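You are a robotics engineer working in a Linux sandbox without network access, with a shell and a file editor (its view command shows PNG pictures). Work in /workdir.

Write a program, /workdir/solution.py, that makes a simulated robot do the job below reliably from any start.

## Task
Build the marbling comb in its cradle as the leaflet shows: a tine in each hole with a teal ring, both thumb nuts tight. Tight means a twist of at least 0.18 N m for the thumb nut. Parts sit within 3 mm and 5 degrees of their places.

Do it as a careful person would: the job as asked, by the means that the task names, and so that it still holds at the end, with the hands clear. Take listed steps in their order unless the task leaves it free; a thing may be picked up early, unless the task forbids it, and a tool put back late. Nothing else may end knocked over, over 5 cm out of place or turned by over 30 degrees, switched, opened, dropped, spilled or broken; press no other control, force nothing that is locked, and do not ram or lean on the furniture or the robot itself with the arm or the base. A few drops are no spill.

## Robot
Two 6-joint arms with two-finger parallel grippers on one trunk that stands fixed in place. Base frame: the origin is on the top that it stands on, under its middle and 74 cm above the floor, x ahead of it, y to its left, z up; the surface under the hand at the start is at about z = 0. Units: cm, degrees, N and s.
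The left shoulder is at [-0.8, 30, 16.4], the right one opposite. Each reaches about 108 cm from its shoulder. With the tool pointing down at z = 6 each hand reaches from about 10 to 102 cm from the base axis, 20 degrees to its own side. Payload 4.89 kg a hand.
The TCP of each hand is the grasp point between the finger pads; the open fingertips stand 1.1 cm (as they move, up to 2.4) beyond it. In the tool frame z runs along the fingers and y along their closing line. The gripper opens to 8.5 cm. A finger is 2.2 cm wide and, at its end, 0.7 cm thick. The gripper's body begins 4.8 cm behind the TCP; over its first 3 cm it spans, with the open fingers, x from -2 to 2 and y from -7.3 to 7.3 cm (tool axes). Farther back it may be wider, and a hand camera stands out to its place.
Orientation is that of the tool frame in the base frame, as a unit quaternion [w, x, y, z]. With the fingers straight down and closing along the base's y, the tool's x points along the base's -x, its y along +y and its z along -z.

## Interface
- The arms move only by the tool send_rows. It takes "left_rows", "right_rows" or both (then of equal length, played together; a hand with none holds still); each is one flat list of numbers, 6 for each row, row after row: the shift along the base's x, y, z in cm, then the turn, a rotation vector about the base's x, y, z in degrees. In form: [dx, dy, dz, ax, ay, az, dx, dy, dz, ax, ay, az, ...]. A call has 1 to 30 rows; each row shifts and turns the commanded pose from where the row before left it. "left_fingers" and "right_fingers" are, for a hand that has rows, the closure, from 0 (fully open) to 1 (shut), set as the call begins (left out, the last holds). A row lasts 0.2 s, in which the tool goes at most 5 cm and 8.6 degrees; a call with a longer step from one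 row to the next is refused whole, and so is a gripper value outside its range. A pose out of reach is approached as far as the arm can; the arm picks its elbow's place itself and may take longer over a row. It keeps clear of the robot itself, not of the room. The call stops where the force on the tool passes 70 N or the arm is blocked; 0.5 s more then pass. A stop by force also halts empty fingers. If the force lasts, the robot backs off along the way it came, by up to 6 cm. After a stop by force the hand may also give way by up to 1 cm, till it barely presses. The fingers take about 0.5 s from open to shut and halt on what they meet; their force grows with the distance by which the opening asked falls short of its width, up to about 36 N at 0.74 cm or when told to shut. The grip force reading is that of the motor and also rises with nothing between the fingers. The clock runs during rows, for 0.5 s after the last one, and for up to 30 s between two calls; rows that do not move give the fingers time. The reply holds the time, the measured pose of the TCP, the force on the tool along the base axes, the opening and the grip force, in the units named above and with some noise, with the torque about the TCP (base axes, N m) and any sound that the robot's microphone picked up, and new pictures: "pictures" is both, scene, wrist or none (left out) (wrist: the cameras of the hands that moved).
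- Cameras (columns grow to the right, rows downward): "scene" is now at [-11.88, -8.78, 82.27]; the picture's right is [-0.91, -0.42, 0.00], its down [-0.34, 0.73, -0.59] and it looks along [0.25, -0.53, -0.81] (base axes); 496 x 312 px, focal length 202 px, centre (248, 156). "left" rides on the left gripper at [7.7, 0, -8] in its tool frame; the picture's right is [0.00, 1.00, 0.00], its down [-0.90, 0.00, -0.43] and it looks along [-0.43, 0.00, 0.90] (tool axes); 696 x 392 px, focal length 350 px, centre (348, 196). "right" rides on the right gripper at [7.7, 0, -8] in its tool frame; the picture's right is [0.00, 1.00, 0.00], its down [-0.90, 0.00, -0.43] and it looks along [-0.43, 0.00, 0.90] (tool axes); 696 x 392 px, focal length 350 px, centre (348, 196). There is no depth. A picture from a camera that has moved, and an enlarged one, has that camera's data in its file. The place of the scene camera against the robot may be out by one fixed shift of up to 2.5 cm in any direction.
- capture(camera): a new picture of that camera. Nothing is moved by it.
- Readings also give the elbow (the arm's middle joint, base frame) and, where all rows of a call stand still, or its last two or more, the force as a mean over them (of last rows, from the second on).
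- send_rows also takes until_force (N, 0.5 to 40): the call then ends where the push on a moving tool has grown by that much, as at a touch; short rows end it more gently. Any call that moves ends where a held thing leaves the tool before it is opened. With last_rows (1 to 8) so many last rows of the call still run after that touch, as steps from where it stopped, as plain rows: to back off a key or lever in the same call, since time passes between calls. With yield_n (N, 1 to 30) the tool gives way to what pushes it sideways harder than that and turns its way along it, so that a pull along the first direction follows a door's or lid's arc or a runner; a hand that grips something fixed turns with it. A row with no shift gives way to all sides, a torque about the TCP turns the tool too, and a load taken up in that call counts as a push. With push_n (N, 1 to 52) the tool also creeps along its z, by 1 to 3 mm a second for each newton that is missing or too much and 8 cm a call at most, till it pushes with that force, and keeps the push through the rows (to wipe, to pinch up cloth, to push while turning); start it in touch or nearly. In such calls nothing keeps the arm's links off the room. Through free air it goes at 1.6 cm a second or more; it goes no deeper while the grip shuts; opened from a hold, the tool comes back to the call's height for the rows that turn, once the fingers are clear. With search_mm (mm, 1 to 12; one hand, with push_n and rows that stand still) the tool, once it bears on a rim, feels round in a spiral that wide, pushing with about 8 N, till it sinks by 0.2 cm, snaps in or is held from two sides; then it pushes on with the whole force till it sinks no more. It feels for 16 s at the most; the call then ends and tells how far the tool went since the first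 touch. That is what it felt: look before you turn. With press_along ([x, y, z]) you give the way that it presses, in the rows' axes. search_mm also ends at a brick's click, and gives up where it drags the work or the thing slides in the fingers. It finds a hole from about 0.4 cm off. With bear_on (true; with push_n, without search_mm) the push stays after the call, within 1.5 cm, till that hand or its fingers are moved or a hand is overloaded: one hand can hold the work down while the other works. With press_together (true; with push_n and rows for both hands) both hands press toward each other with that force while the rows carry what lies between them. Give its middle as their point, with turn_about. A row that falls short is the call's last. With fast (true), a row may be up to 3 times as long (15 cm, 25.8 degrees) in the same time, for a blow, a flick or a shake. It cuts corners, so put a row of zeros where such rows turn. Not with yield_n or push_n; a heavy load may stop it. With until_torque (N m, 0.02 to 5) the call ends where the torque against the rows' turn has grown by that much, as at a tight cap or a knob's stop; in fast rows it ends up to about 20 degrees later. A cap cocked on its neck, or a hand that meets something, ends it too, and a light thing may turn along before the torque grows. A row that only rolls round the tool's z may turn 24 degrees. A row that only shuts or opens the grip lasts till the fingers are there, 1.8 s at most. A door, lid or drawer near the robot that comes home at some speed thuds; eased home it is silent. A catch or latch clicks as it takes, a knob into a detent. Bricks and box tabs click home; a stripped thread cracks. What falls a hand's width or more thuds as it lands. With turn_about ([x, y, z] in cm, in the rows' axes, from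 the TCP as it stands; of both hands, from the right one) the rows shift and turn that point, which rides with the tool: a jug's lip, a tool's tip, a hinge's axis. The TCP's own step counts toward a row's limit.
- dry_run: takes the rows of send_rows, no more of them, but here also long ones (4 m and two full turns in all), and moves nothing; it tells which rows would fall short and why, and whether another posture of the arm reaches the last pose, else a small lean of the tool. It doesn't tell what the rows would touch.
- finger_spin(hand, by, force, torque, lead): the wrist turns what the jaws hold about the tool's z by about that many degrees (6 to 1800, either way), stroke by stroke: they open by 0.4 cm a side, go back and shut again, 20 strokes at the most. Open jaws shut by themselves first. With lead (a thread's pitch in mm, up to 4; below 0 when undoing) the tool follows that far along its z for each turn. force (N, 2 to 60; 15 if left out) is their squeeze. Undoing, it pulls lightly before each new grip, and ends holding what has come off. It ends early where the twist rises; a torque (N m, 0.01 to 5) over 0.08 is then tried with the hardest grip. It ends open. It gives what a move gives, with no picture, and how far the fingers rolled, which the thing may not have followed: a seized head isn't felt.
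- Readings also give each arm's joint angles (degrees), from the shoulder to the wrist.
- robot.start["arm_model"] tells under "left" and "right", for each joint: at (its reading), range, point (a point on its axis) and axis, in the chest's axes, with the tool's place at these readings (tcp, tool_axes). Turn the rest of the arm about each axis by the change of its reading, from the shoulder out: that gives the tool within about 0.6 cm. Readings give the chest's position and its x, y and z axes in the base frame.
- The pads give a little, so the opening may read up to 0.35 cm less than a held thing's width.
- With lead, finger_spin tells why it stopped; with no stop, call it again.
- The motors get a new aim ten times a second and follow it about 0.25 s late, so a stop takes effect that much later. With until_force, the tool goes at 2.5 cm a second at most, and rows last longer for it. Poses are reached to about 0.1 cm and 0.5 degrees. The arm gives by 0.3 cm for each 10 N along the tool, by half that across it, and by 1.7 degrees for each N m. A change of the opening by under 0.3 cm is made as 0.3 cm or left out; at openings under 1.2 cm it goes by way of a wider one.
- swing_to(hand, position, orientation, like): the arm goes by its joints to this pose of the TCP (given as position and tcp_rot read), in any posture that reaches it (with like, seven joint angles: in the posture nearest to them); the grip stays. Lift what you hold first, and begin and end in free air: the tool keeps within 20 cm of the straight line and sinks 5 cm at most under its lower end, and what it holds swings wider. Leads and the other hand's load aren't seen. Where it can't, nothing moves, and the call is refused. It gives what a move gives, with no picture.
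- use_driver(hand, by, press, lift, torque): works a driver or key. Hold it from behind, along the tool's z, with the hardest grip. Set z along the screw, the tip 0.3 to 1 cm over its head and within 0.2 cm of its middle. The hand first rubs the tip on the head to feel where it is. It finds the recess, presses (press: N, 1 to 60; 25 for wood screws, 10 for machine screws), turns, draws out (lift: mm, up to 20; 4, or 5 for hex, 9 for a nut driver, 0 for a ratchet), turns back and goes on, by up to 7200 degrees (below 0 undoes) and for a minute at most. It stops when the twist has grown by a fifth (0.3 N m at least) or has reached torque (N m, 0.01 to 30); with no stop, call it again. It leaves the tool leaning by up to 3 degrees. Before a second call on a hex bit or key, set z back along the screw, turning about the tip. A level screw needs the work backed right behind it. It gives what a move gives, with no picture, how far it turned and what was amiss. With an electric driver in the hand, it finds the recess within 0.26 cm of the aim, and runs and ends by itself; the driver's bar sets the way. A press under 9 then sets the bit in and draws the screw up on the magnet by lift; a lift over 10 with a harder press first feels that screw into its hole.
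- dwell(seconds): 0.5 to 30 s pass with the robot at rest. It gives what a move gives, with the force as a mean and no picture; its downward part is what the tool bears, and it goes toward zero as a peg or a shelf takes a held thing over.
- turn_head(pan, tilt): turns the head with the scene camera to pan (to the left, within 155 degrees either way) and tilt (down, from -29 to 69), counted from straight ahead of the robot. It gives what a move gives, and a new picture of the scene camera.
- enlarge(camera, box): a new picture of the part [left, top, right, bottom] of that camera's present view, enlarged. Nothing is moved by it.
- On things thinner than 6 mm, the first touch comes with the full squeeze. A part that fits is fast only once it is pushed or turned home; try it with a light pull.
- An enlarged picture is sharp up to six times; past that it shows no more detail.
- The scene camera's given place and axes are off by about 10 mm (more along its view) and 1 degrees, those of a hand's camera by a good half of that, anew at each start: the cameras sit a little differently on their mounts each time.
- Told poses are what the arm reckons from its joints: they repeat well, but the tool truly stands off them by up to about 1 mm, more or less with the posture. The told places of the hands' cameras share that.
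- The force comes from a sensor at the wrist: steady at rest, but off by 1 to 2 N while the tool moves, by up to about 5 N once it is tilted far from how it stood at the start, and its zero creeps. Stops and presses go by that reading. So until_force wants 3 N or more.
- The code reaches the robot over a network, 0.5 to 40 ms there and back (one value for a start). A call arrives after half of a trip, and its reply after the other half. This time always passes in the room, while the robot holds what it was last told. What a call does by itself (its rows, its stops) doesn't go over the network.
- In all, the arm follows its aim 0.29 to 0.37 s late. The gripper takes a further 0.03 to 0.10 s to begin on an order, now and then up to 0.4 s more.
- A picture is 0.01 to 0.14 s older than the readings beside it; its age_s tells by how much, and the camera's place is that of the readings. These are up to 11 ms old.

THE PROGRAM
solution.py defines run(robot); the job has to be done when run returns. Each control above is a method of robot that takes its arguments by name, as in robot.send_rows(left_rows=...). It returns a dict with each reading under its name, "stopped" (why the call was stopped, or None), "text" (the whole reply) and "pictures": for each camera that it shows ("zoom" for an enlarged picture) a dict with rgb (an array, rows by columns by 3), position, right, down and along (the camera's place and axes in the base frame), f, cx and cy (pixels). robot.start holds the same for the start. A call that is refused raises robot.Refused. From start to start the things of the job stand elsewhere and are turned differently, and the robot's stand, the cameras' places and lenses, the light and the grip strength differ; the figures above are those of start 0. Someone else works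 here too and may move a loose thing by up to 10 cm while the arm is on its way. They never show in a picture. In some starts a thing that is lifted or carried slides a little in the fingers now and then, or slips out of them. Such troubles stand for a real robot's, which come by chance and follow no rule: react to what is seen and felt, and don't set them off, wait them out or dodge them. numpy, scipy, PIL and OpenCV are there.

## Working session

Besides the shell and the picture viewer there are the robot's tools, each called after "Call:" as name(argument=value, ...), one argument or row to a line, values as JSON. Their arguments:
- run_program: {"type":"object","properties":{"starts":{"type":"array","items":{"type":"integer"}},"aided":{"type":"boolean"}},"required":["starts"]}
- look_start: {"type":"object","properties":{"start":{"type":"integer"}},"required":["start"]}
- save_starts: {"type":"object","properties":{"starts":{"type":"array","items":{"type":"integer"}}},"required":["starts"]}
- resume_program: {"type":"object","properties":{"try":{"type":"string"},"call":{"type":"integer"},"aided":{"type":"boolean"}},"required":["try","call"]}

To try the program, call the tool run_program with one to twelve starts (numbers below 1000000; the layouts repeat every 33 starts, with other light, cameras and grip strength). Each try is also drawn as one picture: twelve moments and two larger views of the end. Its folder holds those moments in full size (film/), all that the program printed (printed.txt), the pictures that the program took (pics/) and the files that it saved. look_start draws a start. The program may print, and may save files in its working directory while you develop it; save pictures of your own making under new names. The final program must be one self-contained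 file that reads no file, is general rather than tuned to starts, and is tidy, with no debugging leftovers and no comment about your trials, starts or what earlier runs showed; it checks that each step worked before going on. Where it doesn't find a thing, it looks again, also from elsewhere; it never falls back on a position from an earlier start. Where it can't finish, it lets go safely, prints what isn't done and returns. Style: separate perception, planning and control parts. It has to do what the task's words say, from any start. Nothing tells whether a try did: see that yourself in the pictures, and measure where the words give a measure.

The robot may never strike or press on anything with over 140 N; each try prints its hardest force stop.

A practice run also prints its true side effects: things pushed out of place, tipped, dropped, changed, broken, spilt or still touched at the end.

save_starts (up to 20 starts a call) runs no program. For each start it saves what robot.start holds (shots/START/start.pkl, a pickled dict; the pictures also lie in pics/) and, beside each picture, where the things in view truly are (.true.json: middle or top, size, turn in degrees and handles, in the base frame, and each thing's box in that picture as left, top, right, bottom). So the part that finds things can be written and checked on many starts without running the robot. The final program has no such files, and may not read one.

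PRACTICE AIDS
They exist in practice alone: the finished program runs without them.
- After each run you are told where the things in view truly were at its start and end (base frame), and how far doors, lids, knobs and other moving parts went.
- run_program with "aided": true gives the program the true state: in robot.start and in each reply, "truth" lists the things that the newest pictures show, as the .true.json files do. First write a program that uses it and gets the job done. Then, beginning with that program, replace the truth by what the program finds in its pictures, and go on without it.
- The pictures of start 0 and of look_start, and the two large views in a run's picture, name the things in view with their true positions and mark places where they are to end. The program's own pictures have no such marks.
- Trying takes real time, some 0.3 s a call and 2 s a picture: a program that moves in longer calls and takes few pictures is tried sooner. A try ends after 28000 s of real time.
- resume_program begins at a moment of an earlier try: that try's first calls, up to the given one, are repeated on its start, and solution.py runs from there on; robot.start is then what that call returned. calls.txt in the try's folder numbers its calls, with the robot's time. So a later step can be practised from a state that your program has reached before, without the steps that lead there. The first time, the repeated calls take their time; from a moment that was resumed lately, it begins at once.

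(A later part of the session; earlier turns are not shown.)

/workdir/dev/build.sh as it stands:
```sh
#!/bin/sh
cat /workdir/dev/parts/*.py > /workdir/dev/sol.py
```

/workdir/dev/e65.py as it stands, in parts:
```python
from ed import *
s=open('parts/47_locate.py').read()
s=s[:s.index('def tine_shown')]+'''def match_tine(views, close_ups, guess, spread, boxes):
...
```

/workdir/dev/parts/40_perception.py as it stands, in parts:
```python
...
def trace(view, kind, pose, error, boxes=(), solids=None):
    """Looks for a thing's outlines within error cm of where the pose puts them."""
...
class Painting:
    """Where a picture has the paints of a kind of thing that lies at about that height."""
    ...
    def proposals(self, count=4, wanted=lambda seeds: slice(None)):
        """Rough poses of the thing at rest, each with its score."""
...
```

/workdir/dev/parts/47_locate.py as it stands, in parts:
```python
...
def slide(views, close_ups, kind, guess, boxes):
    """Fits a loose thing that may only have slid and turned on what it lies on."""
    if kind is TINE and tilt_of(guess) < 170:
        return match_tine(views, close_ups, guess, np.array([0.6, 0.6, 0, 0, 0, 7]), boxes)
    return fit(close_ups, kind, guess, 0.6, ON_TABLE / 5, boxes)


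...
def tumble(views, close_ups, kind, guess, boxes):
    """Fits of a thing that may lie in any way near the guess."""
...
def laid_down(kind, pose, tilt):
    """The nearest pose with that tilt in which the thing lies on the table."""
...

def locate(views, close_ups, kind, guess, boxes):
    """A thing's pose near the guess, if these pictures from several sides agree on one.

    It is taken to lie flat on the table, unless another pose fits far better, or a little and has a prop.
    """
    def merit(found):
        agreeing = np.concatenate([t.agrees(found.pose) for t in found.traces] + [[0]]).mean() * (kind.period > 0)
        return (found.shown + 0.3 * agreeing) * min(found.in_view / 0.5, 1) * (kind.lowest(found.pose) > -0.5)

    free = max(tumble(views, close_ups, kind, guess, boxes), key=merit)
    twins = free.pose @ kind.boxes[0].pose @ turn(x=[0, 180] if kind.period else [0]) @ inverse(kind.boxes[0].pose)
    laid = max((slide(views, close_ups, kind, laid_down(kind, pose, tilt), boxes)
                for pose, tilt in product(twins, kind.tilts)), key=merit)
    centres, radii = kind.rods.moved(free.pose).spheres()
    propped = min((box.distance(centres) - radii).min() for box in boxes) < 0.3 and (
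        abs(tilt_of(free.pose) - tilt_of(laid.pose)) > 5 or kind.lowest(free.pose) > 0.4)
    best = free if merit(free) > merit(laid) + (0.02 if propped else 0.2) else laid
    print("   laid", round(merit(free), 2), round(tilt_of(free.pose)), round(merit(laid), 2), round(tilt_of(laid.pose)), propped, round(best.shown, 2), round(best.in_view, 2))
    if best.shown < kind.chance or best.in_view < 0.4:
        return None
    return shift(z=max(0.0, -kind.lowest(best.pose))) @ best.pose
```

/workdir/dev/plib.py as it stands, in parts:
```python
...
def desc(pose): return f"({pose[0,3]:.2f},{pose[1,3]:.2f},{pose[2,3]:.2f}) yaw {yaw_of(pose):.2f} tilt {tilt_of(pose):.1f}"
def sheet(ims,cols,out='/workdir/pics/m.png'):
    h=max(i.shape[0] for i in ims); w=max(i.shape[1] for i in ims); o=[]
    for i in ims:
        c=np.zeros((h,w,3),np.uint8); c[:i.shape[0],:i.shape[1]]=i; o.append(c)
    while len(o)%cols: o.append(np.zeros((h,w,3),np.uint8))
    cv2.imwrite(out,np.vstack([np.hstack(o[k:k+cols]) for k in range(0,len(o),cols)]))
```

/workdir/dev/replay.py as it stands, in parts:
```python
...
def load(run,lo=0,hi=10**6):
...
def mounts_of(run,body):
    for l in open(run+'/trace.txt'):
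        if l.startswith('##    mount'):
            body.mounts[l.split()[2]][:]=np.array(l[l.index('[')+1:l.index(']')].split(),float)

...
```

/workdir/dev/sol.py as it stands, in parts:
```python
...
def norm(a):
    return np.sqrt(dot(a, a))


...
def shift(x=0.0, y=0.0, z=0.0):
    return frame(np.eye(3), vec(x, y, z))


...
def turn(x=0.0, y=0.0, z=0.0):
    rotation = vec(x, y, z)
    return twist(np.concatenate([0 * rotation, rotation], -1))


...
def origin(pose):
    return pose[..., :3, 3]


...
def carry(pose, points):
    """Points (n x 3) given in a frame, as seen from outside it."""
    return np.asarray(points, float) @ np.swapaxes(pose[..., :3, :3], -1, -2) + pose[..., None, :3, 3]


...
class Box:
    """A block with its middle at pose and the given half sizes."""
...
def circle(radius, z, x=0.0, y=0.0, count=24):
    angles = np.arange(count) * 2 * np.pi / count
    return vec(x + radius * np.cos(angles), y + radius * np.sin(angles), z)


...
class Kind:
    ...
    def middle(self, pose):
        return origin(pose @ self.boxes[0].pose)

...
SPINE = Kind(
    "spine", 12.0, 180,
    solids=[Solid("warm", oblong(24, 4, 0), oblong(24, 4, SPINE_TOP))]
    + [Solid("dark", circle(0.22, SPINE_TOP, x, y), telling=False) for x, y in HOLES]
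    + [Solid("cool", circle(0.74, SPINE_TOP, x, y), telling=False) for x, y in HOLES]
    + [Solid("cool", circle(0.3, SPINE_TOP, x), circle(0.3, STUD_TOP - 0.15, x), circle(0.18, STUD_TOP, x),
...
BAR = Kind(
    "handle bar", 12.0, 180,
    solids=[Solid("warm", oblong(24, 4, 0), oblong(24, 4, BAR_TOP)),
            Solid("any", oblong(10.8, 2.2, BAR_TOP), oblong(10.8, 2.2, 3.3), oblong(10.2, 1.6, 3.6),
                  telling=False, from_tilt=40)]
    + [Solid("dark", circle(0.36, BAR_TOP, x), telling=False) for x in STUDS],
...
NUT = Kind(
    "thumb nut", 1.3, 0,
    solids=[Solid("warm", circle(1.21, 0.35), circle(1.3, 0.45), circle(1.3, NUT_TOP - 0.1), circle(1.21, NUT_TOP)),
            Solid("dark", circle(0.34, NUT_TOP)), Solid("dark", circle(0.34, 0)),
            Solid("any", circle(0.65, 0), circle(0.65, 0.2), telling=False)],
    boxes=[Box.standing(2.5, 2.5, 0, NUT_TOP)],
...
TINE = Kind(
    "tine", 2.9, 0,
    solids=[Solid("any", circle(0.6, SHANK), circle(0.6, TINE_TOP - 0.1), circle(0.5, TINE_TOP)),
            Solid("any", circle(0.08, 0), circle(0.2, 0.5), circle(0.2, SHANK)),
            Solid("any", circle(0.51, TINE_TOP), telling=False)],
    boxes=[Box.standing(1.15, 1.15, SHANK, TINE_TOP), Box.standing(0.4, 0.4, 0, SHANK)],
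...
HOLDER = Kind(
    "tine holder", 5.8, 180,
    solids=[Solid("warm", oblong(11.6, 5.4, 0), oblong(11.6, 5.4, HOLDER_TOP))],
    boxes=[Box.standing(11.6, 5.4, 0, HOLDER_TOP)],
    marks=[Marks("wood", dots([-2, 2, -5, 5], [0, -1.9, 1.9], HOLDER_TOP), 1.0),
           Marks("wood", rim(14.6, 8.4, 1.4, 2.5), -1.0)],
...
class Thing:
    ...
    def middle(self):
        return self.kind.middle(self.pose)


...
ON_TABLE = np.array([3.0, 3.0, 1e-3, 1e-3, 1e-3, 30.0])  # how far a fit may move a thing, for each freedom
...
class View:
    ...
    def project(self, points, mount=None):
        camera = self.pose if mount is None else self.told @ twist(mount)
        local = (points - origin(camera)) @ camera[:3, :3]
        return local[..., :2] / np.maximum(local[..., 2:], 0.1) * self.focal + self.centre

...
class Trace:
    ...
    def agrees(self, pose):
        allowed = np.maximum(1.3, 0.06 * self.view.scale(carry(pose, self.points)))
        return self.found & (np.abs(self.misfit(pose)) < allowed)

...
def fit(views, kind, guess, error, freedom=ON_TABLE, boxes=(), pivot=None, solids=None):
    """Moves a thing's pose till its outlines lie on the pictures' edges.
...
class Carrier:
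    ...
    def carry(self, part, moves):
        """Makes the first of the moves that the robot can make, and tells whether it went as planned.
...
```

```bash
cd /workdir/dev; cat parts/40_perception.py
```

```text
# =============================================================================
# Perception
# =============================================================================

# Paints as log(red / green) and log(blue / green) against the grey of the table, and their spreads.
PAINTS = {"wood": (0.24, -0.46, 0.14, 0.2), "walnut": (0.38, -0.22, 0.16, 0.14), "brass": (0.22, -1.0, 0.24, 0.34),
          "teal": (-0.8, -0.03, 0.4, 0.2), "blue": (-0.55, 0.36, 0.28, 0.18), "grey": (0.0, 0.0, 0.13, 0.17),
          "steel": (0.0, 0.0, 0.2, 0.25)}
LEAST_STEP = {"warm": 0.16, "cool": 0.16, "dark": 0.16, "light": 0.14, "paper": 0.08, "any": 0.08}
SIGHT = 90.0  # things are looked for up to this far from the camera
ON_TABLE = np.array([3.0, 3.0, 1e-3, 1e-3, 1e-3, 30.0])  # how far a fit may move a thing, for each freedom
UNCALIBRATED = np.array([3.0, 3.0, 0.7, 1.0, 1.0, 30.0])
ANY_WAY = np.array([1.0, 1.0, 1.0, 5.0, 5.0, 5.0])
NEARLY_KNOWN = np.array([0.2, 0.2, 0.15, 0.4, 0.4, 0.5])
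AS_GRIPPED = np.array([0.12, 0.1, 0.015, 1.2, 1.2, 0.6])
SLID = np.array([0.5, 0.1, 0.3, 1.2, 6.0, 0.6])
PADS = (0, 0, 1.7)  # where the pads bear on a part, in the tool frame
MOUNT_ERROR = np.array([0.5, 0.5, 0.5, 0.6, 0.6, 0.6])
WANTED = {LEAFLET: 1, CRADLE: 1, SPINE: 1, HOLDER: 2, BAR: 1, NUT: 2}
LEAST_WORTH = 0.09


class View:
    """One picture, with the place of its camera and the pieces of the robot that stand before it."""

    def __init__(self, side, picture, mount, fingers, links, whole=None):
        axes = Rotation.from_matrix(np.stack([picture[key] for key in ("right", "down", "along")], 1))
        self.told = frame(axes.as_matrix(), np.array(picture["position"], float))
        self.focal, self.centre = picture["f"], np.array([picture["cx"], picture["cy"]]) - 0.5
        self.side, self.mount, self.fingers, self.links = side, mount, fingers, links
        self.colours = cv2.GaussianBlur(picture["rgb"].astype(np.float32), (0, 0), 0.7)
        logs = np.log(self.colours + 10)
        self.size = np.array(logs.shape[1::-1])
        light, tint = logs.mean(-1), logs[..., ::2] - logs[..., 1:2]
        if whole is None:
            grey = (norm(tint) < 0.2) & (light > np.quantile(light, 0.3))
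            self.table = (np.median(light[grey]), np.median(tint[grey], 0)) if grey.any() else (light.mean(), 0)
        else:
            self.table = whole.table
        self.light, self.tint = light - self.table[0], tint - self.table[1]

    @property
    def pose(self):
        return self.told @ twist(self.mount)

    def project(self, points, mount=None):
        camera = self.pose if mount is None else self.told @ twist(mount)
        local = (points - origin(camera)) @ camera[:3, :3]
        return local[..., :2] / np.maximum(local[..., 2:], 0.1) * self.focal + self.centre

    def ground(self, pixels, z):
        """The points at height z that these pixels look at."""
        rays = vec(*np.moveaxis((pixels - self.centre) / self.focal, -1, 0), 1) @ self.pose[:3, :3].T
        return origin(self.pose) + rays * ((z - self.pose[2, 3]) / np.minimum(rays[..., 2], -1e-3))[..., None]

    def scale(self, points):
        """Pixels for each cm at these points."""
        return self.focal / np.maximum((points - origin(self.pose)) @ self.pose[:3, 2], 1)

    def sees(self, points, boxes=()):
        eye, pixels = origin(self.pose), self.project(points)
        seen = ((pixels > 3) & (pixels < self.size - 4)).all(-1)
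        seen[seen] = ~hidden(eye, points[seen], self.fingers + list(boxes), self.links)
        return seen

    def sample(self, image, pixels):
        flat_pixels = pixels.reshape(-1, 2)
        x, y = (np.clip(flat_pixels[:, k], 0, self.size[k] - 1) for k in (0, 1))
        return map_coordinates(image, [y, x], order=1).reshape(pixels.shape[:-1])

    def stands_out(self, operation, width):
        """How much lighter, or darker, than their surroundings the spots and lines under that width are."""
        size = int(width * self.focal / self.pose[2, 3] / 2) * 2 + 1
        return cv2.morphologyEx(self.light, operation, cv2.getStructuringElement(cv2.MORPH_ELLIPSE, (size, size)))

    def paint(self, name):
        """For each pixel, how like that paint it is, from 0 to 1."""
        if name == "slate":
            return self.paint("grey") * np.clip((-0.25 - self.light) / 0.25, 0, 1)
        if name == "gleam":
            lighter = np.minimum(self.stands_out(cv2.MORPH_TOPHAT, 2.0), self.light + 0.1)
            return self.paint("steel") * np.clip(lighter / 0.14 - 0.3, 0, 1)
        if name == "wire":
            thin = self.stands_out(cv2.MORPH_TOPHAT, 0.7) + self.stands_out(cv2.MORPH_BLACKHAT, 0.7)
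            return self.paint("steel") * np.clip(thin / 0.14 - 0.4, 0, 1)
        if name == "ink":
            return np.clip((-0.25 - self.light) / 0.3, 0, 1)
        red, blue, red_spread, blue_spread = PAINTS[name]
        off = ((self.tint[..., 0] - red) / red_spread) ** 2 + ((self.tint[..., 1] - blue) / blue_spread) ** 2
        return np.exp(-0.25 * off ** 2)

    def cue(self, name):
        """Pictures in which a solid with that cue is higher than its surroundings."""
        warmth = self.tint[..., 0] - self.tint[..., 1]
        return {"warm": [warmth], "cool": [-warmth], "dark": [-self.light], "light": [self.light],
                "paper": [self.light + warmth], "any": [self.light, 0.7 * warmth]}[name]


def hidden(eye, points, boxes, links):
    """Whether a box or a link of the robot lies between the eye and each point."""
    near = points + 0.2 * unit(eye - points)
    behind = (segment_distance(eye[..., None, :], near[..., None, :], links.a, links.b) < links.radius).any(-1)
    for box in boxes:
        behind |= box.blocks(eye, near)
    return behind


@dataclass
class Trace:
    """Points on the outlines of a thing, and where a picture shows an edge for them."""

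    view: View
    points: np.ndarray
    normals: np.ndarray
    pixels: np.ndarray
    found: np.ndarray
    telling: np.ndarray
    in_view: float

    def misfit(self, pose, mount=None):
        return dot(self.view.project(carry(pose, self.points), mount) - self.pixels, self.normals)

    def agrees(self, pose):
        allowed = np.maximum(1.3, 0.06 * self.view.scale(carry(pose, self.points)))
        return self.found & (np.abs(self.misfit(pose)) < allowed)

    def shown(self, pose):
        """The share of the telling outlines in view that the picture bears out; ends count as much as sides."""
        agrees = self.agrees(pose)
        lengthwise = unit(np.diff(self.view.project(carry(pose, [(0, 0, 0), (1, 0, 0)])), axis=0))
        ends = np.abs(dot(self.normals, lengthwise)) > 0.7
        groups = [agrees[self.telling & these] for these in (ends, ~ends)]
        weights = [min(len(group), 8) for group in groups]
        return sum(group.mean() * w for group, w in zip(groups, weights) if w) / max(sum(weights), 1)


def outline(view, solid, pose):
    """Points along a solid's outline, in its own frame, with the outward direction in the picture."""
    pixels = view.project(carry(pose, solid.corners))
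    hull = cv2.convexHull(pixels.astype(np.float32), returnPoints=False).ravel()
    ends = np.roll(hull, -1)
    sides = pixels[ends] - pixels[hull]
    way = np.concatenate([[0], np.cumsum(norm(sides))])
    count = int(np.clip(way[-1] / 5, 8, 160))
    along = (np.arange(count) + 0.5) / count * way[-1]
    side = np.clip(np.searchsorted(way, along) - 1, 0, len(hull) - 1)
    part = ((along - way[side]) / (norm(sides)[side] + 1e-9))[:, None]
    points = solid.corners[hull[side]] * (1 - part) + solid.corners[ends[side]] * part
    normals = unit(sides[side][:, ::-1] * [1, -1])
    return points, normals * np.sign(dot(normals, pixels[hull[side]] - pixels[hull].mean(0)))[:, None]


def find_edges(view, cue, pixels, normals, reach):
    """For each pixel the clearest edge of that cue along its normal, within reach pixels."""
    offsets = np.arange(-np.ceil(reach) - 4, np.ceil(reach) + 4.1, 0.5)
    lines = pixels[:, None] + offsets[:, None] * normals[:, None]
    lines = lines + np.array([-1.5, 0, 1.5])[:, None, None, None] * (normals[:, ::-1] * [1, -1])[:, None]

    def falls(images):
        return np.stack([-8 * gaussian_filter1d(view.sample(image, lines).mean(0), 1.6, order=1, mode="nearest")
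                         for image in images], -1)

    def best_peak(curves, around, width):
        near = (offsets[1:-1] - around) / width
        peaks = (curves[:, 1:-1] >= curves[:, :-2]) & (curves[:, 1:-1] > curves[:, 2:]) & (np.abs(near) <= 1)
        liking = peaks * np.clip(curves[:, 1:-1], 0, None) * np.exp(-near ** 2)
        best = liking.argmax(1) + 1
        before, at, after = (curves[np.arange(len(best)), best + k] for k in (-1, 0, 1))
        exact = offsets[best] + 0.25 * (before - after) / np.minimum(before - 2 * at + after, -1e-6)
        return exact, at * (liking.max(1) > 0)

    steps = falls(view.cue(cue))
    rough, step = best_peak(norm(steps) if cue == "any" else steps[..., 0], 0, reach)
    exact, contrast = best_peak(norm(falls(np.moveaxis(view.colours, -1, 0))), rough[:, None], 2.5)
    found = step > LEAST_STEP[cue]
    return pixels + (found * np.where(contrast > 0, exact, rough))[:, None] * normals, found


def trace(view, kind, pose, error, boxes=(), solids=None):
    """Looks for a thing's outlines within error cm of where the pose puts them."""
    edge_on = abs(unit(origin(view.pose) - kind.middle(pose)) @ pose[:3, 2]) < 0.2
    solids = [solid for solid in solids or kind.solids if solid.telling or (
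        np.ptp(solid.corners, axis=0).max() > 1.6 * error and tilt_of(pose) >= solid.from_tilt
        and not (solid.flat and edge_on))]
    outlines = [outline(view, solid, pose) for solid in solids]
    points, normals = (np.concatenate(column) for column in zip(*outlines))
    owner = np.repeat(np.arange(len(solids)), [len(line[0]) for line in outlines])
    cues, telling = (np.array([getattr(solid, key) for solid in solids])[owner] for key in ("cue", "telling"))
    places = carry(pose, points)
    own = [Box(pose @ box.pose, box.half * (1 if kind.period else [0.85, 0.85, 1]) - 0.1) for box in kind.boxes]
    seen = view.sees(places, own + list(boxes))
    reach = max(2.5, error * np.median(view.scale(places)))
    pixels, found = view.project(places), np.zeros(len(points), bool)
    for cue in set(cues[seen]):
        these = seen & (cues == cue)
        pixels[these], found[these] = find_edges(view, cue, pixels[these], normals[these], reach)
    in_view = seen[telling].mean() if telling.any() else seen.mean()
    return Trace(view, points[seen], normals[seen], pixels[seen], found[seen], telling[seen], in_view)


@dataclass
class Fit:
    kind: Kind
    pose: np.ndarray
    shown: float  # share of the outlines in view that the pictures bear out
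    in_view: float
    traces: list

    @property
    def worth(self):
        """How much this fit speaks for the thing being there."""
        return (self.shown - self.kind.chance) * self.in_view ** 2 if self.in_view > 0.4 else 0.0


def fit(views, kind, guess, error, freedom=ON_TABLE, boxes=(), pivot=None, solids=None):
    """Moves a thing's pose till its outlines lie on the pictures' edges.

    The freedoms are those of the pivot, a frame in the thing's own; if none is given, a level one at its middle.
    """
    pivot = inverse(guess) @ shift(*kind.middle(guess)) if pivot is None else pivot
    if not kind.period and abs((guess @ pivot)[:3, 2] @ guess[:3, 2]) > 0.99:
        freedom = freedom * [1, 1, 1, 1, 1, 1e-3]

    def posed(x):
        return guess @ pivot @ twist(x * freedom) @ inverse(pivot)

    x = np.zeros(6)
    for reach in np.geomspace(error, min(error, 0.12), 5):
        traces = [trace(view, kind, posed(x), reach, boxes, solids) for view in views]
        noise = [max(0.5, 0.25 * reach * view.scale(origin(guess))) for view in views]

        def misfits(x):
            pose = posed(x)
            return np.concatenate([t.misfit(pose)[t.found] / n for t, n in zip(traces, noise)])

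        x = robust_solve(misfits, x)[0]
    pose = posed(x)
    traces = [trace(view, kind, pose, min(error, 0.12), boxes, solids) for view in views]
    weights = [t.telling.sum() + 1e-6 for t in traces]
    shown = np.average([t.shown(pose) for t in traces], weights=weights)
    return Fit(kind, pose, shown, max(t.in_view for t in traces), traces)


def robust_solve(misfits, x):
    """Least squares that discounts outliers; each unknown is expected within 1 of 0. Also gives the covariance."""
    for _ in range(4):
        now = misfits(x)
        slopes = np.stack([(misfits(x + 1e-4 * axis) - now) / 1e-4 for axis in np.eye(len(x))], 1)
        weighted = slopes.T / (1 + (now / 2) ** 2) ** 2 / 4
        spread = np.linalg.inv(weighted @ slopes + np.eye(len(x)))
        x = x - spread @ (weighted @ now + x)
    return x, spread


class Painting:
    """Where a picture has the paints of a kind of thing that lies at about that height."""

    def __init__(self, view, kind, boxes, z=0.0):
        self.view, self.kind, self.z, self.anchor = view, kind, z, kind.marks[0].points[0]
        self.step = 0.15 if kind is TINE else min(1.0, kind.size / 3)
        columns, rows = (np.arange(2, size, 4) for size in view.size)
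        self.pixels = np.stack(grid(columns, rows), -1).astype(float)
        places = view.ground(self.pixels, z + self.anchor[2] + 0.5)
        seen = view.sees(places, boxes) & (norm(places - origin(view.pose)) < SIGHT)
        seen = cv2.resize(seen.reshape(len(columns), -1).T.astype(np.uint8), tuple(view.size.tolist()),
                          interpolation=cv2.INTER_NEAREST) > 0
        seen[[0, -1]] = seen[:, [0, -1]] = False
        blur = 0.25 * self.step * view.focal / view.pose[2, 3]
        paints = {name: np.where(seen, cv2.GaussianBlur(view.paint(name), (0, 0), blur), np.nan)
                  for name in {marks.paint for marks in kind.marks}}
        self.images = [paints[marks.paint] for marks in kind.marks]

    def shares(self, frames):
        """How much each set of marks has its paint, if the thing lies on each of these frames."""
        for image, marks in zip(self.images, self.kind.marks):
            at = np.clip(self.view.project(carry(frames, marks.points)) + 0.5, 0, self.view.size - 1).astype(int)
            values, least = image[at[..., 1], at[..., 0]], 0.75 * len(marks.points) if marks.weight > 0 else 1
            yield np.nansum(values, -1) / np.maximum(np.isfinite(values).sum(-1), least)

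    def scores(self, frames):
        return sum(marks.weight * share for marks, share in zip(self.kind.marks, self.shares(frames)))

    def proposals(self, count=4, wanted=lambda seeds: slice(None)):
        """Rough poses of the thing at rest, each with its score."""
        kind, step, z = self.kind, self.step, self.z + self.anchor[2]
        painted = self.pixels[self.images[0][tuple(self.pixels.T[::-1].astype(int))] > 0.3]
        seeds = vec(*(np.unique(np.round(self.view.ground(painted, z)[:, :2] / step), axis=0) * step).T, z)
        seeds = seeds[wanted(seeds)]
        turned = turn(z=kind.headings(3.0 if kind is TINE else np.clip(70 / kind.size, 5, 10))) @ shift(*-self.anchor)
        scores, poses = np.array([self.scores(frame(way[:3, :3], seeds + origin(way))) for way in turned]), []
        while len(poses) < count and scores.max(initial=0) > 0.4:
            way, seed = np.unravel_index(scores.argmax(), scores.shape)
            poses.append((shift(*seeds[seed]) @ turned[way] @ kind.rest, scores[way, seed]))
            scores[:, norm(seeds - seeds[seed]) < np.clip(kind.size / 2, 2.5, 6)] = 0
        return poses


def match_paints(paintings, guess, spread):
    """The pose near the guess that best suits the paints in all the pictures; spread is as for a fit's freedom."""
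    kind, chance = paintings[0].kind, np.random.default_rng(0)
    pivot = shift(*kind.middle(guess))
    steps = chance.normal(size=(3000, 6)) * spread
    for _ in range(6):
        frames = pivot @ twist(steps) @ inverse(pivot) @ guess @ inverse(kind.rest)
        best = steps[np.argsort(-sum(painting.scores(frames) for painting in paintings))[:20]]
        steps = best[chance.integers(len(best), size=600)] + chance.normal(size=(600, 6)) * 0.5 * best.std(0)
    return pivot @ twist(np.median(best, 0)) @ inverse(pivot) @ guess
```

```bash
cd /workdir/dev; cat plib.py | head -60; cat > t64.py <<'EOF'
from replay import *
run='/workdir/runs/065_start504'
body,views,_=load(run,77,292); mounts_of(run,body)
V={v.n:v for v in views}
true=shift(24.0,-68.0,0)
ims=[]
for n in (81,85,89,191,195,199,285,289):
    v=V[n]
    f=fit([v],NUT,true,0.6,ON_TABLE/5,[])
    print(n,v.name,round(f.shown,2),origin(f.pose).round(2),origin(v.pose).round(1))
    im=v.rgb[...,::-1].copy()
    for t in f.traces:
        ag=t.agrees(f.pose)
        for p,a,te in zip(v.project(carry(f.pose,t.points)),ag,t.telling):
            cv2.circle(im,tuple(int(round(x)) for x in p),1,(0,255,0) if a else (0,0,255),-1)
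    ims.append(cv2.resize(im,(522,294)))
sheet(ims,3)
EOF
python3 t64.py
```

```text
import sys, importlib, os, subprocess
sys.path.insert(0,'/workdir/dev')
import numpy as np, cv2
np.set_printoptions(suppress=True,linewidth=170,precision=3)
import vis0
from sol import *
import sol
NOLINKS=Capsules.of([((6,-42,0),(6,-42,17),6.5)])
def mkview(path,mount=None,opening=8.5,whole=None,links=NOLINKS):
    p=vis0.load(path); mount=np.zeros(6) if mount is None else mount
    v=View('left' if 'left' in path else 'right',p,mount,[],links,whole); tool=v.told@inverse(CAMERA); v.fingers=[b.moved(tool) for b in finger_boxes(opening)]
    v.rgb=p['rgb']; v.name=path.split('/')[-1]; v.tool=tool; return v
def draw(view,traces=(),scale=2,img=None):
    if img is None: img=cv2.resize(view.rgb[...,::-1],None,fx=scale,fy=scale,interpolation=cv2.INTER_CUBIC).copy()
    for t,pose in traces:
        P=view.project(carry(pose,t.points))
        for p,q,f in zip(P,t.pixels,t.found):
            cv2.circle(img,tuple(np.round(((p+.5)*scale-.5)*16).astype(int).tolist()),12,(0,255,0) if f else (0,0,255),-1,cv2.LINE_AA,4)
            if f: cv2.line(img,tuple(np.round(((p+.5)*scale-.5)*16).astype(int).tolist()),tuple(np.round(((q+.5)*scale-.5)*16).astype(int).tolist()),(255,0,255),1,cv2.LINE_AA,4)
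    return img
def desc(pose): return f"({pose[0,3]:.2f},{pose[1,3]:.2f},{pose[2,3]:.2f}) yaw {yaw_of(pose):.2f} tilt {tilt_of(pose):.1f}"
def sheet(ims,cols,out='/workdir/pics/m.png'):
    h=max(i.shape[0] for i in ims); w=max(i.shape[1] for i in ims); o=[]
    for i in ims:
        c=np.zeros((h,w,3),np.uint8); c[:i.shape[0],:i.shape[1]]=i; o.append(c)
    while len(o)%cols: o.append(np.zeros((h,w,3),np.uint8))
    cv2.imwrite(out,np.vstack([np.hstack(o[k:k+cols]) for k in range(0,len(o),cols)]))
81 099_zoom 1.0 [ 23.93 -68.07   0.  ] [ 37.8 -69.4  17.8]
85 103_zoom 0.97 [ 24.03 -67.97   0.  ] [ 22.9 -61.5  20.9]
89 108_zoom 0.93 [ 23.89 -67.96   0.  ] [ 20.5 -73.2  20.9]
191 226_zoom 1.0 [ 23.92 -67.89   0.  ] [ 12.6 -72.8  18.1]
195 230_zoom 0.96 [ 24.02 -67.99   0.  ] [ 25.2 -60.9  21.2]
199 235_zoom 0.95 [ 23.92 -68.06   0.  ] [ 29.6 -72.5  21.1]
285 329_zoom 1.0 [ 23.99 -67.99   0.  ] [ 25.7 -66.8  21.9]
289 333_zoom 1.0 [ 23.95 -68.08   0.  ] [ 37.3 -62.9  17.9]
```

```bash
cd /workdir/dev; for r in ../runs/*; do if [ -d $r/pics ] && [ -f $r/trace.txt ] && [ $(ls $r/pics | wc -l) -gt 5 ]; then n=$(grep -c '  laid' $r/trace.txt); [ $n -gt 0 ] && { echo "== $r"; grep -E '^##.*(laid|located|lead |Trying|failed)' $r/trace.txt | cut -c3-100; }; fi; done; grep -n 'chance' parts/30_parts.py; sed -n 1,140p parts/30_parts.py
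```

```text
== ../runs/065_start496
 Trying again, as the part slipped from the right hand.
    lead [ 34.  -57.    1.6] 0.75
    laid 1.27 1 1.29 0 False 0.99 1.0
    located [ 34.69 -56.39   0.6 ] 0.0
 Trying again, as the part slipped from the right hand.
    lead [ 21.3 -59.2   0.7] 0.7
    laid 0.96 80 0.95 83 False 0.95 1.0
    located [ 21.42 -59.23   0.74] 83.5
 Trying again, as the part slipped from the right hand.
    lead [ 32.  -64.    1.9] 0.85
    laid 0.95 81 0.92 84 False 0.92 1.0
    located [ 31.73 -63.85   0.74] 83.5
 Trying again, as the part slipped from the right hand.
    lead [ 32.2 -66.4   1.9] 0.86
    laid 0.99 82 0.93 84 False 0.93 1.0
    located [ 31.64 -66.78   0.74] 83.5
 Trying again, as the part slipped from the left hand.
    lead [15.7 -8.2  0.7] 0.8
    laid 0.78 16 0.81 0 False 0.81 0.82
    located [15.8  -8.18  0.7 ] 0.0
== ../runs/065_start497
 Trying again, as the handle bar is not where it was.
    lead [ 10.  -64.    0.6] 0.71
    laid 1.3 1 1.3 0 False 1.0 0.91
    located [  9.54 -64.05   0.6 ] 0.0
 Trying again, as the spine is not where it was.
    lead [ 27.  -20.    1.7] 0.84
    laid 1.14 0 0.76 0 False 0.92 0.99
    located [ 27.51 -20.87   0.73] 0.2
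== ../runs/065_start498
 Trying again, as the thumb nut is not where it was.
    lead [ 37.3 -15.6   0.7] 0.81
    laid 0.9 4 0.93 0 False 0.93 0.85
    located [ 37.48 -15.72   0.7 ] 0.0
== ../runs/065_start500
 Trying again, as the tine holder is not where it was.
    lead [ 23.3 -10.    1.4] 0.83
    laid 1.07 0 1.07 0 False 1.0 0.41
    located [23.92 -9.65  1.4 ] 0.0
== ../runs/065_start504
 Trying again, as the thumb nut is not where it was.
    lead [ 23.9 -68.    0.7] 0.82
    laid 0.7 18 0.61 0 False 0.61 0.85
    laid 0.55 18 0.47 0 False 0.47 0.85
 A step failed, as the thumb nut was not found again.
    lead [ 24.3 -67.6   0.7] 0.75
    laid 0.62 174 0.61 0 False 0.61 0.85
    laid 0.47 9 0.38 0 False 0.38 0.85
 A step failed, as the thumb nut was not found again.
    lead [ 23.9 -68.    0.7] 0.8
    laid 0.73 8 0.63 0 False 0.63 0.83
    laid 0.56 9 0.47 180 False 0.47 0.77
 A step failed, as the thumb nut was not found again.
== ../runs/065_start506
 Trying again, as the part slipped from the left hand.
    lead [ 23.5 -18.2   0.7] 0.82
    laid 0.96 2 0.91 0 False 0.91 0.84
    located [ 23.74 -18.18   0.7 ] 0.0
93:    chance: float = 0.72  # a picture may bear out so much of its outlines by chance
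240:    chance=0.6)
# =============================================================================
# Parts
# =============================================================================

SEAT_HEIGHT, GUIDE_HEIGHT = 4.8, 1.0  # the cradle bears the spine at this height, between guides
SPINE_TOP, BAR_TOP = 1.4, 1.2
STUD_X, STUD_TOP = 10.4, 4.8
SHANK, HEAD, TINE_TOP = 4.8, 5.3, 5.8
LYING_TILT = 6.5  # of a tine that lies on its tip and its head
HOLDER_FLOOR, HOLDER_TOP = 0.4, 2.8
NUT_TOP = 1.4
NUT_CATCH = 0.6  # how far a nut slips over its stud before the thread begins
BAR_SEAT = SPINE_TOP + TINE_TOP - SHANK  # the bar lies on the tines' heads
NUT_DOWN = BAR_SEAT + BAR_TOP
PITCH, FACE = 0.1, 45.0  # of the thread; from one face of the nut to the next
HOLES = [(x, y) for x in np.arange(-7.5, 8, 3) for y in (-0.9, 0.9)]
HOLDER_HOLES = [(x, 0.0) for x in (-4.0, 0.0, 4.0)]
STUDS = (-STUD_X, STUD_X)


def oblong(length, width, z, x=0.0, y=0.0):
    return vec(x + length / 2 * np.array([1, 1, -1, -1]), y + width / 2 * np.array([1, -1, -1, 1]), z)


def circle(radius, z, x=0.0, y=0.0, count=24):
    angles = np.arange(count) * 2 * np.pi / count
    return vec(x + radius * np.cos(angles), y + radius * np.sin(angles), z)


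def dots(xs, ys, z):
    return vec(*grid(xs, ys), z)


def rim(length, width, z, spacing):
    """Points round an oblong."""
    xs, ys = (np.linspace(-size / 2, size / 2, int(size / spacing) + 2) for size in (length, width))
    return np.concatenate([dots(xs[1:-1], ys[[0, -1]], z), dots(xs[[0, -1]], ys, z)])


class Solid:
    """A convex piece or a flat mark whose outline is looked for in pictures.

    The cue names what sets it off from what lies around it; a telling outline has to show.
    Some pieces stand out only once the thing is tilted.
    """

    def __init__(self, cue, *layers, telling=True, from_tilt=0.0):
        self.cue, self.corners, self.telling, self.from_tilt = cue, np.concatenate(layers), telling, from_tilt
        self.flat = len(layers) == 1


@dataclass
class Marks:
    """Points of a thing at rest that have a paint (weight over 0), or beside it that have not (below 0)."""

    paint: str
    points: np.ndarray
    weight: float


@dataclass(eq=False)
class Hold:
    """A way to have a part between the pads, reckoned for the part in that pose on the table."""

    width: float
    opening: float
    lowest: float  # height of the fingertips
    offsets: tuple  # along the table's x
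    leans: tuple = (0, 12, -12, 22, -22, 32, -32, 42, -42, 52)
    lie: np.ndarray = field(default_factory=shift)
    asides: tuple = (0,)  # along the table's y, on which the fingers close
    kind: "Kind" = None

    @property
    def usual(self):
        return self is self.kind.holds[0]

    @property
    def low(self):
        """Whether the part lies so low that the pads ride up over it, unless they reach right down to the table."""
        return self.lowest < 0.2


@dataclass(eq=False)
class Kind:
    name: str
    size: float  # half its length
    period: float  # it looks the same after a turn by this much; 0 if it is round
    solids: list
    boxes: list
    marks: list = field(default_factory=list)
    rest: np.ndarray = field(default_factory=shift)  # its pose as it lies on the table
    chance: float = 0.72  # a picture may bear out so much of its outlines by chance
    holds: tuple = ()  # the usual one, then those for a part that has fallen
    rods: Capsules = None  # its rough shape, if it is loose
    touch: float = 0.0  # a push that tells that it has met something
    tumbles: np.ndarray = field(default_factory=lambda: shift(z=[0.0]))  # how it may be turned after a fall
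    tilts: tuple = (0,)  # those in which it can lie on the table by itself
    halfway: np.ndarray = ()  # poses to leave it in on the table, if one hold cannot turn it the right way up

    def __post_init__(self):
        for hold in self.holds:
            hold.kind = self

    def headings(self, step):
        """The ways that it can be turned as it lies on the table."""
        return np.arange(0, 360 if tilt_of(self.rest) > 1 else self.period or step, step)

    def steady(self, pose):
        return np.abs(tilt_of(pose) - np.array(self.tilts)).min() < 10

    def middle(self, pose):
        return origin(pose @ self.boxes[0].pose)

    def corners(self, pose):
        return carry(pose, np.concatenate([solid.corners for solid in self.solids]))

    def lowest(self, pose):
        return self.corners(pose)[:, 2].min()


def plank_rods(z):
    return [((-11.4, y, z), (11.4, y, z), z + 0.1) for y in (-1.35, 0, 1.35)]


def on_edge(thickness):
    return shift(0, thickness / 2, 2) @ turn(x=90)


PLANK_DOTS = [0, -3, 3, -6, 6, -9, 9, -11.3, 11.3], [0, -1.2, 1.2]
PLANK_TUMBLES = turn(x=[0, 30, -30, 60, -60, 90, -90, 115, -115, 180])
TIPPED = shift(y=[-2, 2]) @ turn(x=[45, -45]) @ shift(y=[2, -2])  # let go from here, a plank settles the right way up
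UPSIDE_DOWN, ON_RIM = shift(z=NUT_TOP) @ turn(y=180), shift(-0.87, 0, 1.3) @ turn(y=90)
LYING = shift(z=0.655) @ turn(y=LYING_TILT - 90) @ turn(z=180) @ shift(z=-HEAD)
ON_HEAD = shift(z=TINE_TOP) @ turn(y=180)
STEEP, SLANTING = (0, 20, -20), (0, 22, -22, 35, -35, 44, -44, 54)

SPINE = Kind(
    "spine", 12.0, 180,
    solids=[Solid("warm", oblong(24, 4, 0), oblong(24, 4, SPINE_TOP))]
```

```bash
cd /workdir/dev; cp -r parts parts_bak_065; cat ed.py; python3 - <<'EOF'
import re
p='parts/47_locate.py'; s=open(p).read()
s=s.replace('''def locate(views, close_ups, kind, guess, boxes):''','''def one_by_one(found, boxes):
    """A fit as each of its pictures bears it out alone, since the camera's place is a little off for each."""
    if found.kind is TINE:
        return found
    fits = [fit([t.view], found.kind, found.pose, 0.15, JUST_SHIFTED, boxes) for t in found.traces]
    weights = [t.telling.sum() + 1e-6 for t in found.traces]
    return replace(found, shown=np.average([f.shown for f in fits], weights=weights))


def locate(views, close_ups, kind, guess, boxes):''')
s=s.replace('''    free = max(tumble(views, close_ups, kind, guess, boxes), key=merit)
''','''    def best_of(fits):
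        return max((one_by_one(found, boxes) for found in fits), key=merit)

    free = best_of(tumble(views, close_ups, kind, guess, boxes))
''')
s=s.replace('''    laid = max((slide(views, close_ups, kind, laid_down(kind, pose, tilt), boxes)
                for pose, tilt in product(twins, kind.tilts)), key=merit)
''','''    laid = best_of(slide(views, close_ups, kind, laid_down(kind, pose, tilt), boxes)
                   for pose, tilt in product(twins, kind.tilts))
''')
open(p,'w').write(s)
p='parts/40_perception.py'; s=open(p).read()
s=s.replace('''AS_GRIPPED = ''','''JUST_SHIFTED = np.array([0.04, 0.04, 0.04, 1e-3, 1e-3, 1e-3])
AS_GRIPPED = ''')
open(p,'w').write(s)
EOF
sh build.sh
cat > t65.py <<'EOF'
from replay import *
import re,time
KIND={'496':[BAR,TINE,TINE,TINE,NUT],'497':[BAR,SPINE],'498':[NUT],'500':[HOLDER],'504':[NUT]*3,'506':[NUT]}
FOOT=[Box(shift(0,-42,5),np.array([5,5,5.]))]
for st,kinds in KIND.items():
    run=f'/workdir/runs/065_start{st}'
    cases=[];cur=None
    for l in open(run+'/trace.txt'):
        if l.startswith('##    lead'):
            cur=[np.array(l[l.index('[')+1:l.index(']')].split(),float),[],[]]; cases.append(cur)
        elif cur and l.split()[2:3]==['enlarge']: cur[1].append(int(l.split()[0]))
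        elif cur and l.startswith('##    laid'): cur[2].append((list(cur[1]),l.strip()))
    for (mid,_,laids),kind in zip(cases,kinds):
        if kind is TINE: continue
        for ns,line in laids:
            body,views,_=load(run,ns[0]-1,ns[-1]); mounts_of(run,body); V={v.n:v for v in views}
            vs=[V[n-1] for n in ns]; cs=[V[n] for n in ns]
            g=[p for p,s in Painting(vs[0],kind,[]).proposals(8) if norm(kind.middle(p)-mid)<3]
            guess=g[0] if g and kind.period else shift(mid[0],mid[1],0)
            print(st,kind.name,'old:',line); t=time.time()
            pose=locate(vs,cs,kind,guess,FOOT)
            print('    ->',None if pose is None else desc(pose),round(time.time()-t,1))
            if kind is NUT and len(ns)==2:
                for d in ((2.2,0),(0,-2.2)):
                    pose=locate(vs,cs,kind,shift(*d,0)@guess,FOOT); print('    off ->',None if pose is None else desc(pose))
EOF
python3 t65.py
```

```text
def sub(p,*pairs):
    p='/workdir/dev/parts/'+p; s=open(p).read()
    for a,b in pairs:
        assert s.count(a)==1,(p,s.count(a),a); s=s.replace(a,b)
    open(p,'w').write(s)
def cut(p,a,b):
    s=open('/workdir/dev/parts/'+p).read(); i=s.index(a); return s[i:s.index(b,i)]
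496 handle bar old: ##    laid 1.27 1 1.29 0 False 0.99 1.0
   laid 1.29 1 1.29 0 False 0.99 1.0
    -> (34.68,-56.40,0.00) yaw 89.93 tilt 0.0 4.6
496 thumb nut old: ##    laid 0.78 16 0.81 0 False 0.81 0.82
   laid 0.95 0 0.95 0 False 0.95 0.83
    -> (15.79,-8.18,0.00) yaw 89.23 tilt 0.0 8.8
   laid 0.95 0 0.96 0 False 0.96 0.83
    off -> (15.79,-8.18,0.00) yaw 92.60 tilt 0.0
   laid 0.95 0 0.96 0 False 0.96 0.84
    off -> (15.79,-8.18,0.00) yaw 96.43 tilt 0.0
497 handle bar old: ##    laid 1.3 1 1.3 0 False 1.0 0.91
   laid 1.3 1 1.3 0 False 1.0 0.91
    -> (9.54,-64.05,0.00) yaw 152.93 tilt 0.0 4.0
497 spine old: ##    laid 1.14 0 0.76 0 False 0.92 0.99
   laid 1.09 0 1.11 0 False 0.9 0.99
    -> (27.51,-20.89,0.00) yaw 160.59 tilt 0.0 5.5
498 thumb nut old: ##    laid 0.9 4 0.93 0 False 0.93 0.85
   laid 1.0 3 0.98 0 False 0.98 0.85
    -> (37.48,-15.72,0.00) yaw 25.10 tilt 0.0 7.0
   laid 0.99 4 0.98 0 False 0.98 0.85
    off -> (37.48,-15.72,0.00) yaw 23.72 tilt 0.0
   laid 0.99 4 0.98 0 False 0.98 0.85
    off -> (37.47,-15.72,0.00) yaw 21.70 tilt 0.0
500 tine holder old: ##    laid 1.07 0 1.07 0 False 1.0 0.41
   laid 1.07 0 1.07 0 False 1.0 0.41
    -> (23.92,-9.65,0.00) yaw 79.11 tilt 0.0 0.8
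504 thumb nut old: ##    laid 0.7 18 0.61 0 False 0.61 0.85
   laid 0.82 16 0.97 0 False 0.97 0.85
    -> (23.96,-68.05,0.00) yaw 80.07 tilt 0.0 7.0
   laid 0.8 16 0.98 0 False 0.98 0.85
    off -> (23.96,-68.05,0.00) yaw 81.22 tilt 0.0
   laid 0.81 12 0.97 0 False 0.97 0.85
    off -> (23.96,-68.05,0.00) yaw 75.01 tilt 0.0
504 thumb nut old: ##    laid 0.55 18 0.47 0 False 0.47 0.85
   laid 0.9 8 0.97 0 False 0.97 0.85
    -> (23.94,-68.01,0.00) yaw 45.69 tilt 0.0 9.8
504 thumb nut old: ##    laid 0.62 174 0.61 0 False 0.61 0.85
   laid 0.97 5 0.97 0 False 0.97 0.84
    -> (24.00,-67.98,0.00) yaw -49.85 tilt 0.0 6.3
   laid 0.97 5 0.98 0 False 0.98 0.84
    off -> (24.00,-67.98,0.00) yaw -49.46 tilt 0.0
   laid 0.97 5 0.98 0 False 0.98 0.84
    off -> (24.00,-67.98,0.00) yaw -49.40 tilt 0.0
504 thumb nut old: ##    laid 0.47 9 0.38 0 False 0.38 0.85
   laid 0.93 8 0.98 0 False 0.98 0.85
    -> (23.99,-67.99,0.00) yaw -107.79 tilt 0.0 10.8
504 thumb nut old: ##    laid 0.73 8 0.63 0 False 0.63 0.83
   laid 1.0 6 1.0 0 False 1.0 0.83
    -> (23.98,-68.01,0.00) yaw 79.53 tilt 0.0 6.9
   laid 1.0 6 1.0 0 False 1.0 0.83
    off -> (23.98,-68.01,0.00) yaw 79.77 tilt 0.0
   laid 1.0 6 1.0 0 False 1.0 0.83
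    off -> (23.98,-68.01,0.00) yaw 79.56 tilt 0.0
504 thumb nut old: ##    laid 0.56 9 0.47 180 False 0.47 0.77
   laid 0.97 7 1.0 0 False 1.0 0.85
    -> (23.95,-68.03,0.00) yaw 35.08 tilt 0.0 10.5
506 thumb nut old: ##    laid 0.96 2 0.91 0 False 0.91 0.84
   laid 0.97 1 0.95 0 False 0.95 0.84
    -> (23.74,-18.18,0.00) yaw 162.32 tilt 0.0 7.9
   laid 0.95 2 0.95 0 False 0.95 0.84
    off -> (23.74,-18.18,0.00) yaw 161.28 tilt 0.0
   laid 0.97 4 0.96 0 False 0.96 0.84
    off -> (23.74,-18.18,0.00) yaw 79.70 tilt 0.0
```

```bash
cd /workdir/dev; cat > t66.py <<'EOF'
from replay import *
FOOT=[Box(shift(0,-42,5),np.array([5,5,5.]))]
import re
for st,k in (('496',4),('498',0),('504',0),('504',1),('504',2),('506',0)):
    run=f'/workdir/runs/065_start{st}'
    cases=[];cur=None
    for l in open(run+'/trace.txt'):
        if l.startswith('##    lead'):
            cur=[np.array(l[l.index('[')+1:l.index(']')].split(),float),[],[]]; cases.append(cur)
        elif cur and l.split()[2:3]==['enlarge']: cur[1].append(int(l.split()[0]))
        elif cur and l.startswith('##    laid'): cur[2].append((list(cur[1]),l.strip()))
    mid,_,laids=cases[k]; ns=laids[0][0]
    body,views,_=load(run,ns[0]-1,ns[-1]); mounts_of(run,body); V={v.n:v for v in views}
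    vs=[V[n-1] for n in ns]; cs=[V[n] for n in ns]
    g=shift(mid[0],mid[1],0)
    out=[]
    for tilt in NUT.tilts:
        f=slide(vs,cs,NUT,laid_down(NUT,g@turn(y=3),tilt),FOOT)
        out.append((tilt,round(f.shown,2),round(one_by_one(f,FOOT).shown,2)))
    print(st,k,out)
EOF
python3 t66.py; grep -n -B25 -A12 'spine is not' ../runs/065_start497/trace.txt | cut -c1-170
```

```text
496 4 [(0, np.float64(0.83), np.float64(0.96)), (90, np.float64(0.41), np.float64(0.38)), (180, np.float64(0.53), np.float64(0.67))]
498 0 [(0, np.float64(0.91), np.float64(0.98)), (90, np.float64(0.37), np.float64(0.34)), (180, np.float64(0.54), np.float64(0.61))]
504 0 [(0, np.float64(0.69), np.float64(0.98)), (90, np.float64(0.47), np.float64(0.5)), (180, np.float64(0.5), np.float64(0.55))]
504 1 [(0, np.float64(0.7), np.float64(0.97)), (90, np.float64(0.26), np.float64(0.28)), (180, np.float64(0.34), np.float64(0.55))]
504 2 [(0, np.float64(0.85), np.float64(1.0)), (90, np.float64(0.46), np.float64(0.48)), (180, np.float64(0.68), np.float64(0.74))]
506 0 [(0, np.float64(0.92), np.float64(0.95)), (90, np.float64(0.31), np.float64(0.31)), (180, np.float64(0.49), np.float64(0.69))]
247-189 298.2 capture
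248-190 298.2 enlarge
249-##    held 0.82 0.92 [ 0.03  0.04  0.   -0.39  0.82  0.36]
250-191 299.2 send_rows r n1 d[0.03 0.05 0.03 -0.63 -0.58 0.39]  p[32.46 -16.66 4.35] F[1.0 1.4 0.1] T[-0.19 0.06 0.12] o1.2 g38.5 
251-192 300.1 send_rows r n1 d[0.01 0.02 0.02 -0.01 0.07 0.29]  p[32.43 -16.67 4.43] F[1.0 1.1 0.2] T[-0.17 0.07 0.1] o1.2 g38.7 
252-193 301.0 send_rows r n1 d[0.04 0.03 -0.06 -0.03 0.04 -0.15]  p[32.5 -16.6 4.3] F[0.5 0.8 0.7] T[-0.18 -0.02 0.07] o1.2 g38.8 
253-194 303.1 send_rows r n7 d[-0.03 -0.04 -1.23 -0.03 0.04 -0.15] {'until_force': 4.0} p[32.45 -16.64 3.11] F[1.0 1.4 0.6] T[-0.23 0.03 0.09] o1.2 g38.5 
254-##    lowered 0.0 0.0 0.04 [1.  1.4 0.6]
255-195 304.2 send_rows r n1 d[0.0 0.0 0.0 0.0 0.0 0.0] {'right_fingers': 0.81} p[32.45 -16.64 3.11] F[0.9 1.5 0.8] T[-0.25 0.01 0.1] o1.64 g0.1 
256-196 306.2 dwell
257-197 307.3 send_rows r n1 d[0.0 0.0 0.0 0.0 0.0 0.0] {'right_fingers': 0.72} p[32.45 -16.64 3.1] F[1.3 1.3 0.8] T[-0.23 0.07 0.12] o2.44 g0.1 
258-198 309.8 send_rows r n9 d[2.79 -4.73 7.13 0.0 0.0 0.0]  p[35.28 -21.41 10.24] F[0.7 1.4 0.2] T[-0.2 0.03 0.09] o2.44 g0.1 
259-199 309.8 capture
260-##    tine shown [1. 1. 0. 0. 1.]
261-##    refit tine 1.0 1.0 [ 0.12  0.1  -0.   -0.   -0.    0.2 ]
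262-##    lies [ 0.12  0.1  -0.   -0.   -0.    0.2 ]
263-200 309.8 dry_run
264-201 316.9 send_rows r n28 d[-59.91 5.66 26.43 5.92 -39.76 176.16]  p[-24.69 -15.71 36.65] F[0.1 0.4 0.0] T[-0.03 -0.01 0.01] o2.44 g0.1 
265-202 318.0 send_rows l n1 d[0.0 0.0 0.0 0.0 0.0 0.0] {'left_fingers': 0.34} p[44.04 28.52 36.65] F[1.2 -0.2 -0.5] T[0.02 0.16 0.02] o5.65 g0.0 
266-203 318.0 dry_run
267-204 318.0 dry_run
268-205 322.1 send_rows l n17 d[-20.76 -47.87 -25.16 -2.14 -11.35 -19.43]  p[23.22 -19.28 11.47] F[0.5 0.0 -0.5] T[0.02 0.06 0.01] o5.65 g0.0 
269-## 322 carry spine left 0 3.1 [ 27.6 -20.8   0. ] [ 20.5 -41.    4.8]
270-206 322.1 capture
271-##    refit spine 0.61 0.99 [-0.21  0.05 -0.    0.    0.    0.07]
272:## Trying again, as the spine is not where it was.
273-207 323.2 send_rows l n1 d[0.0 0.0 0.0 0.0 0.0 0.0] {'left_fingers': 0.34} p[23.24 -19.27 11.48] F[0.6 0.0 -0.6] T[0.0 0.07 0.02] o5.65 g0.0 
274-208 325.7 send_rows l n9 d[-1.78 0.65 8.8 0.0 0.0 0.0]  p[21.43 -18.63 20.3] F[-0.1 -0.3 0.0] T[0.05 -0.01 0.01] o5.65 g0.0 
275-209 325.7 dry_run
276-210 328.6 send_rows l n7 d[-12.66 9.1 7.79 0.84 1.54 -10.76]  p[8.85 -9.55 28.16] F[1.0 0.1 -0.8] T[-0.01 0.12 0.0] o5.65 g0.1 
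277-211 328.6 capture
278-##    lead [ 27.  -20.    1.7] 0.84
279-212 328.6 dry_run
280-213 331.8 send_rows l n7 d[10.84 -5.84 -10.4 -0.19 0.0 -0.1]  p[19.7 -15.4 17.65] F[0.0 0.0 0.3] T[-0.01 0.01 0.01] o5.65 g0.1 
281-214 331.8 capture
282-215 331.8 enlarge
283-216 331.8 dry_run
284-217 337.3 send_rows l n18 d[5.93 -5.18 1.48 -11.93 21.57 118.08]  p[25.62 -20.56 19.21] F[-0.8 -0.1 -0.9] T[-0.01 -0.1 0.03] o5.65 g0.1 
```

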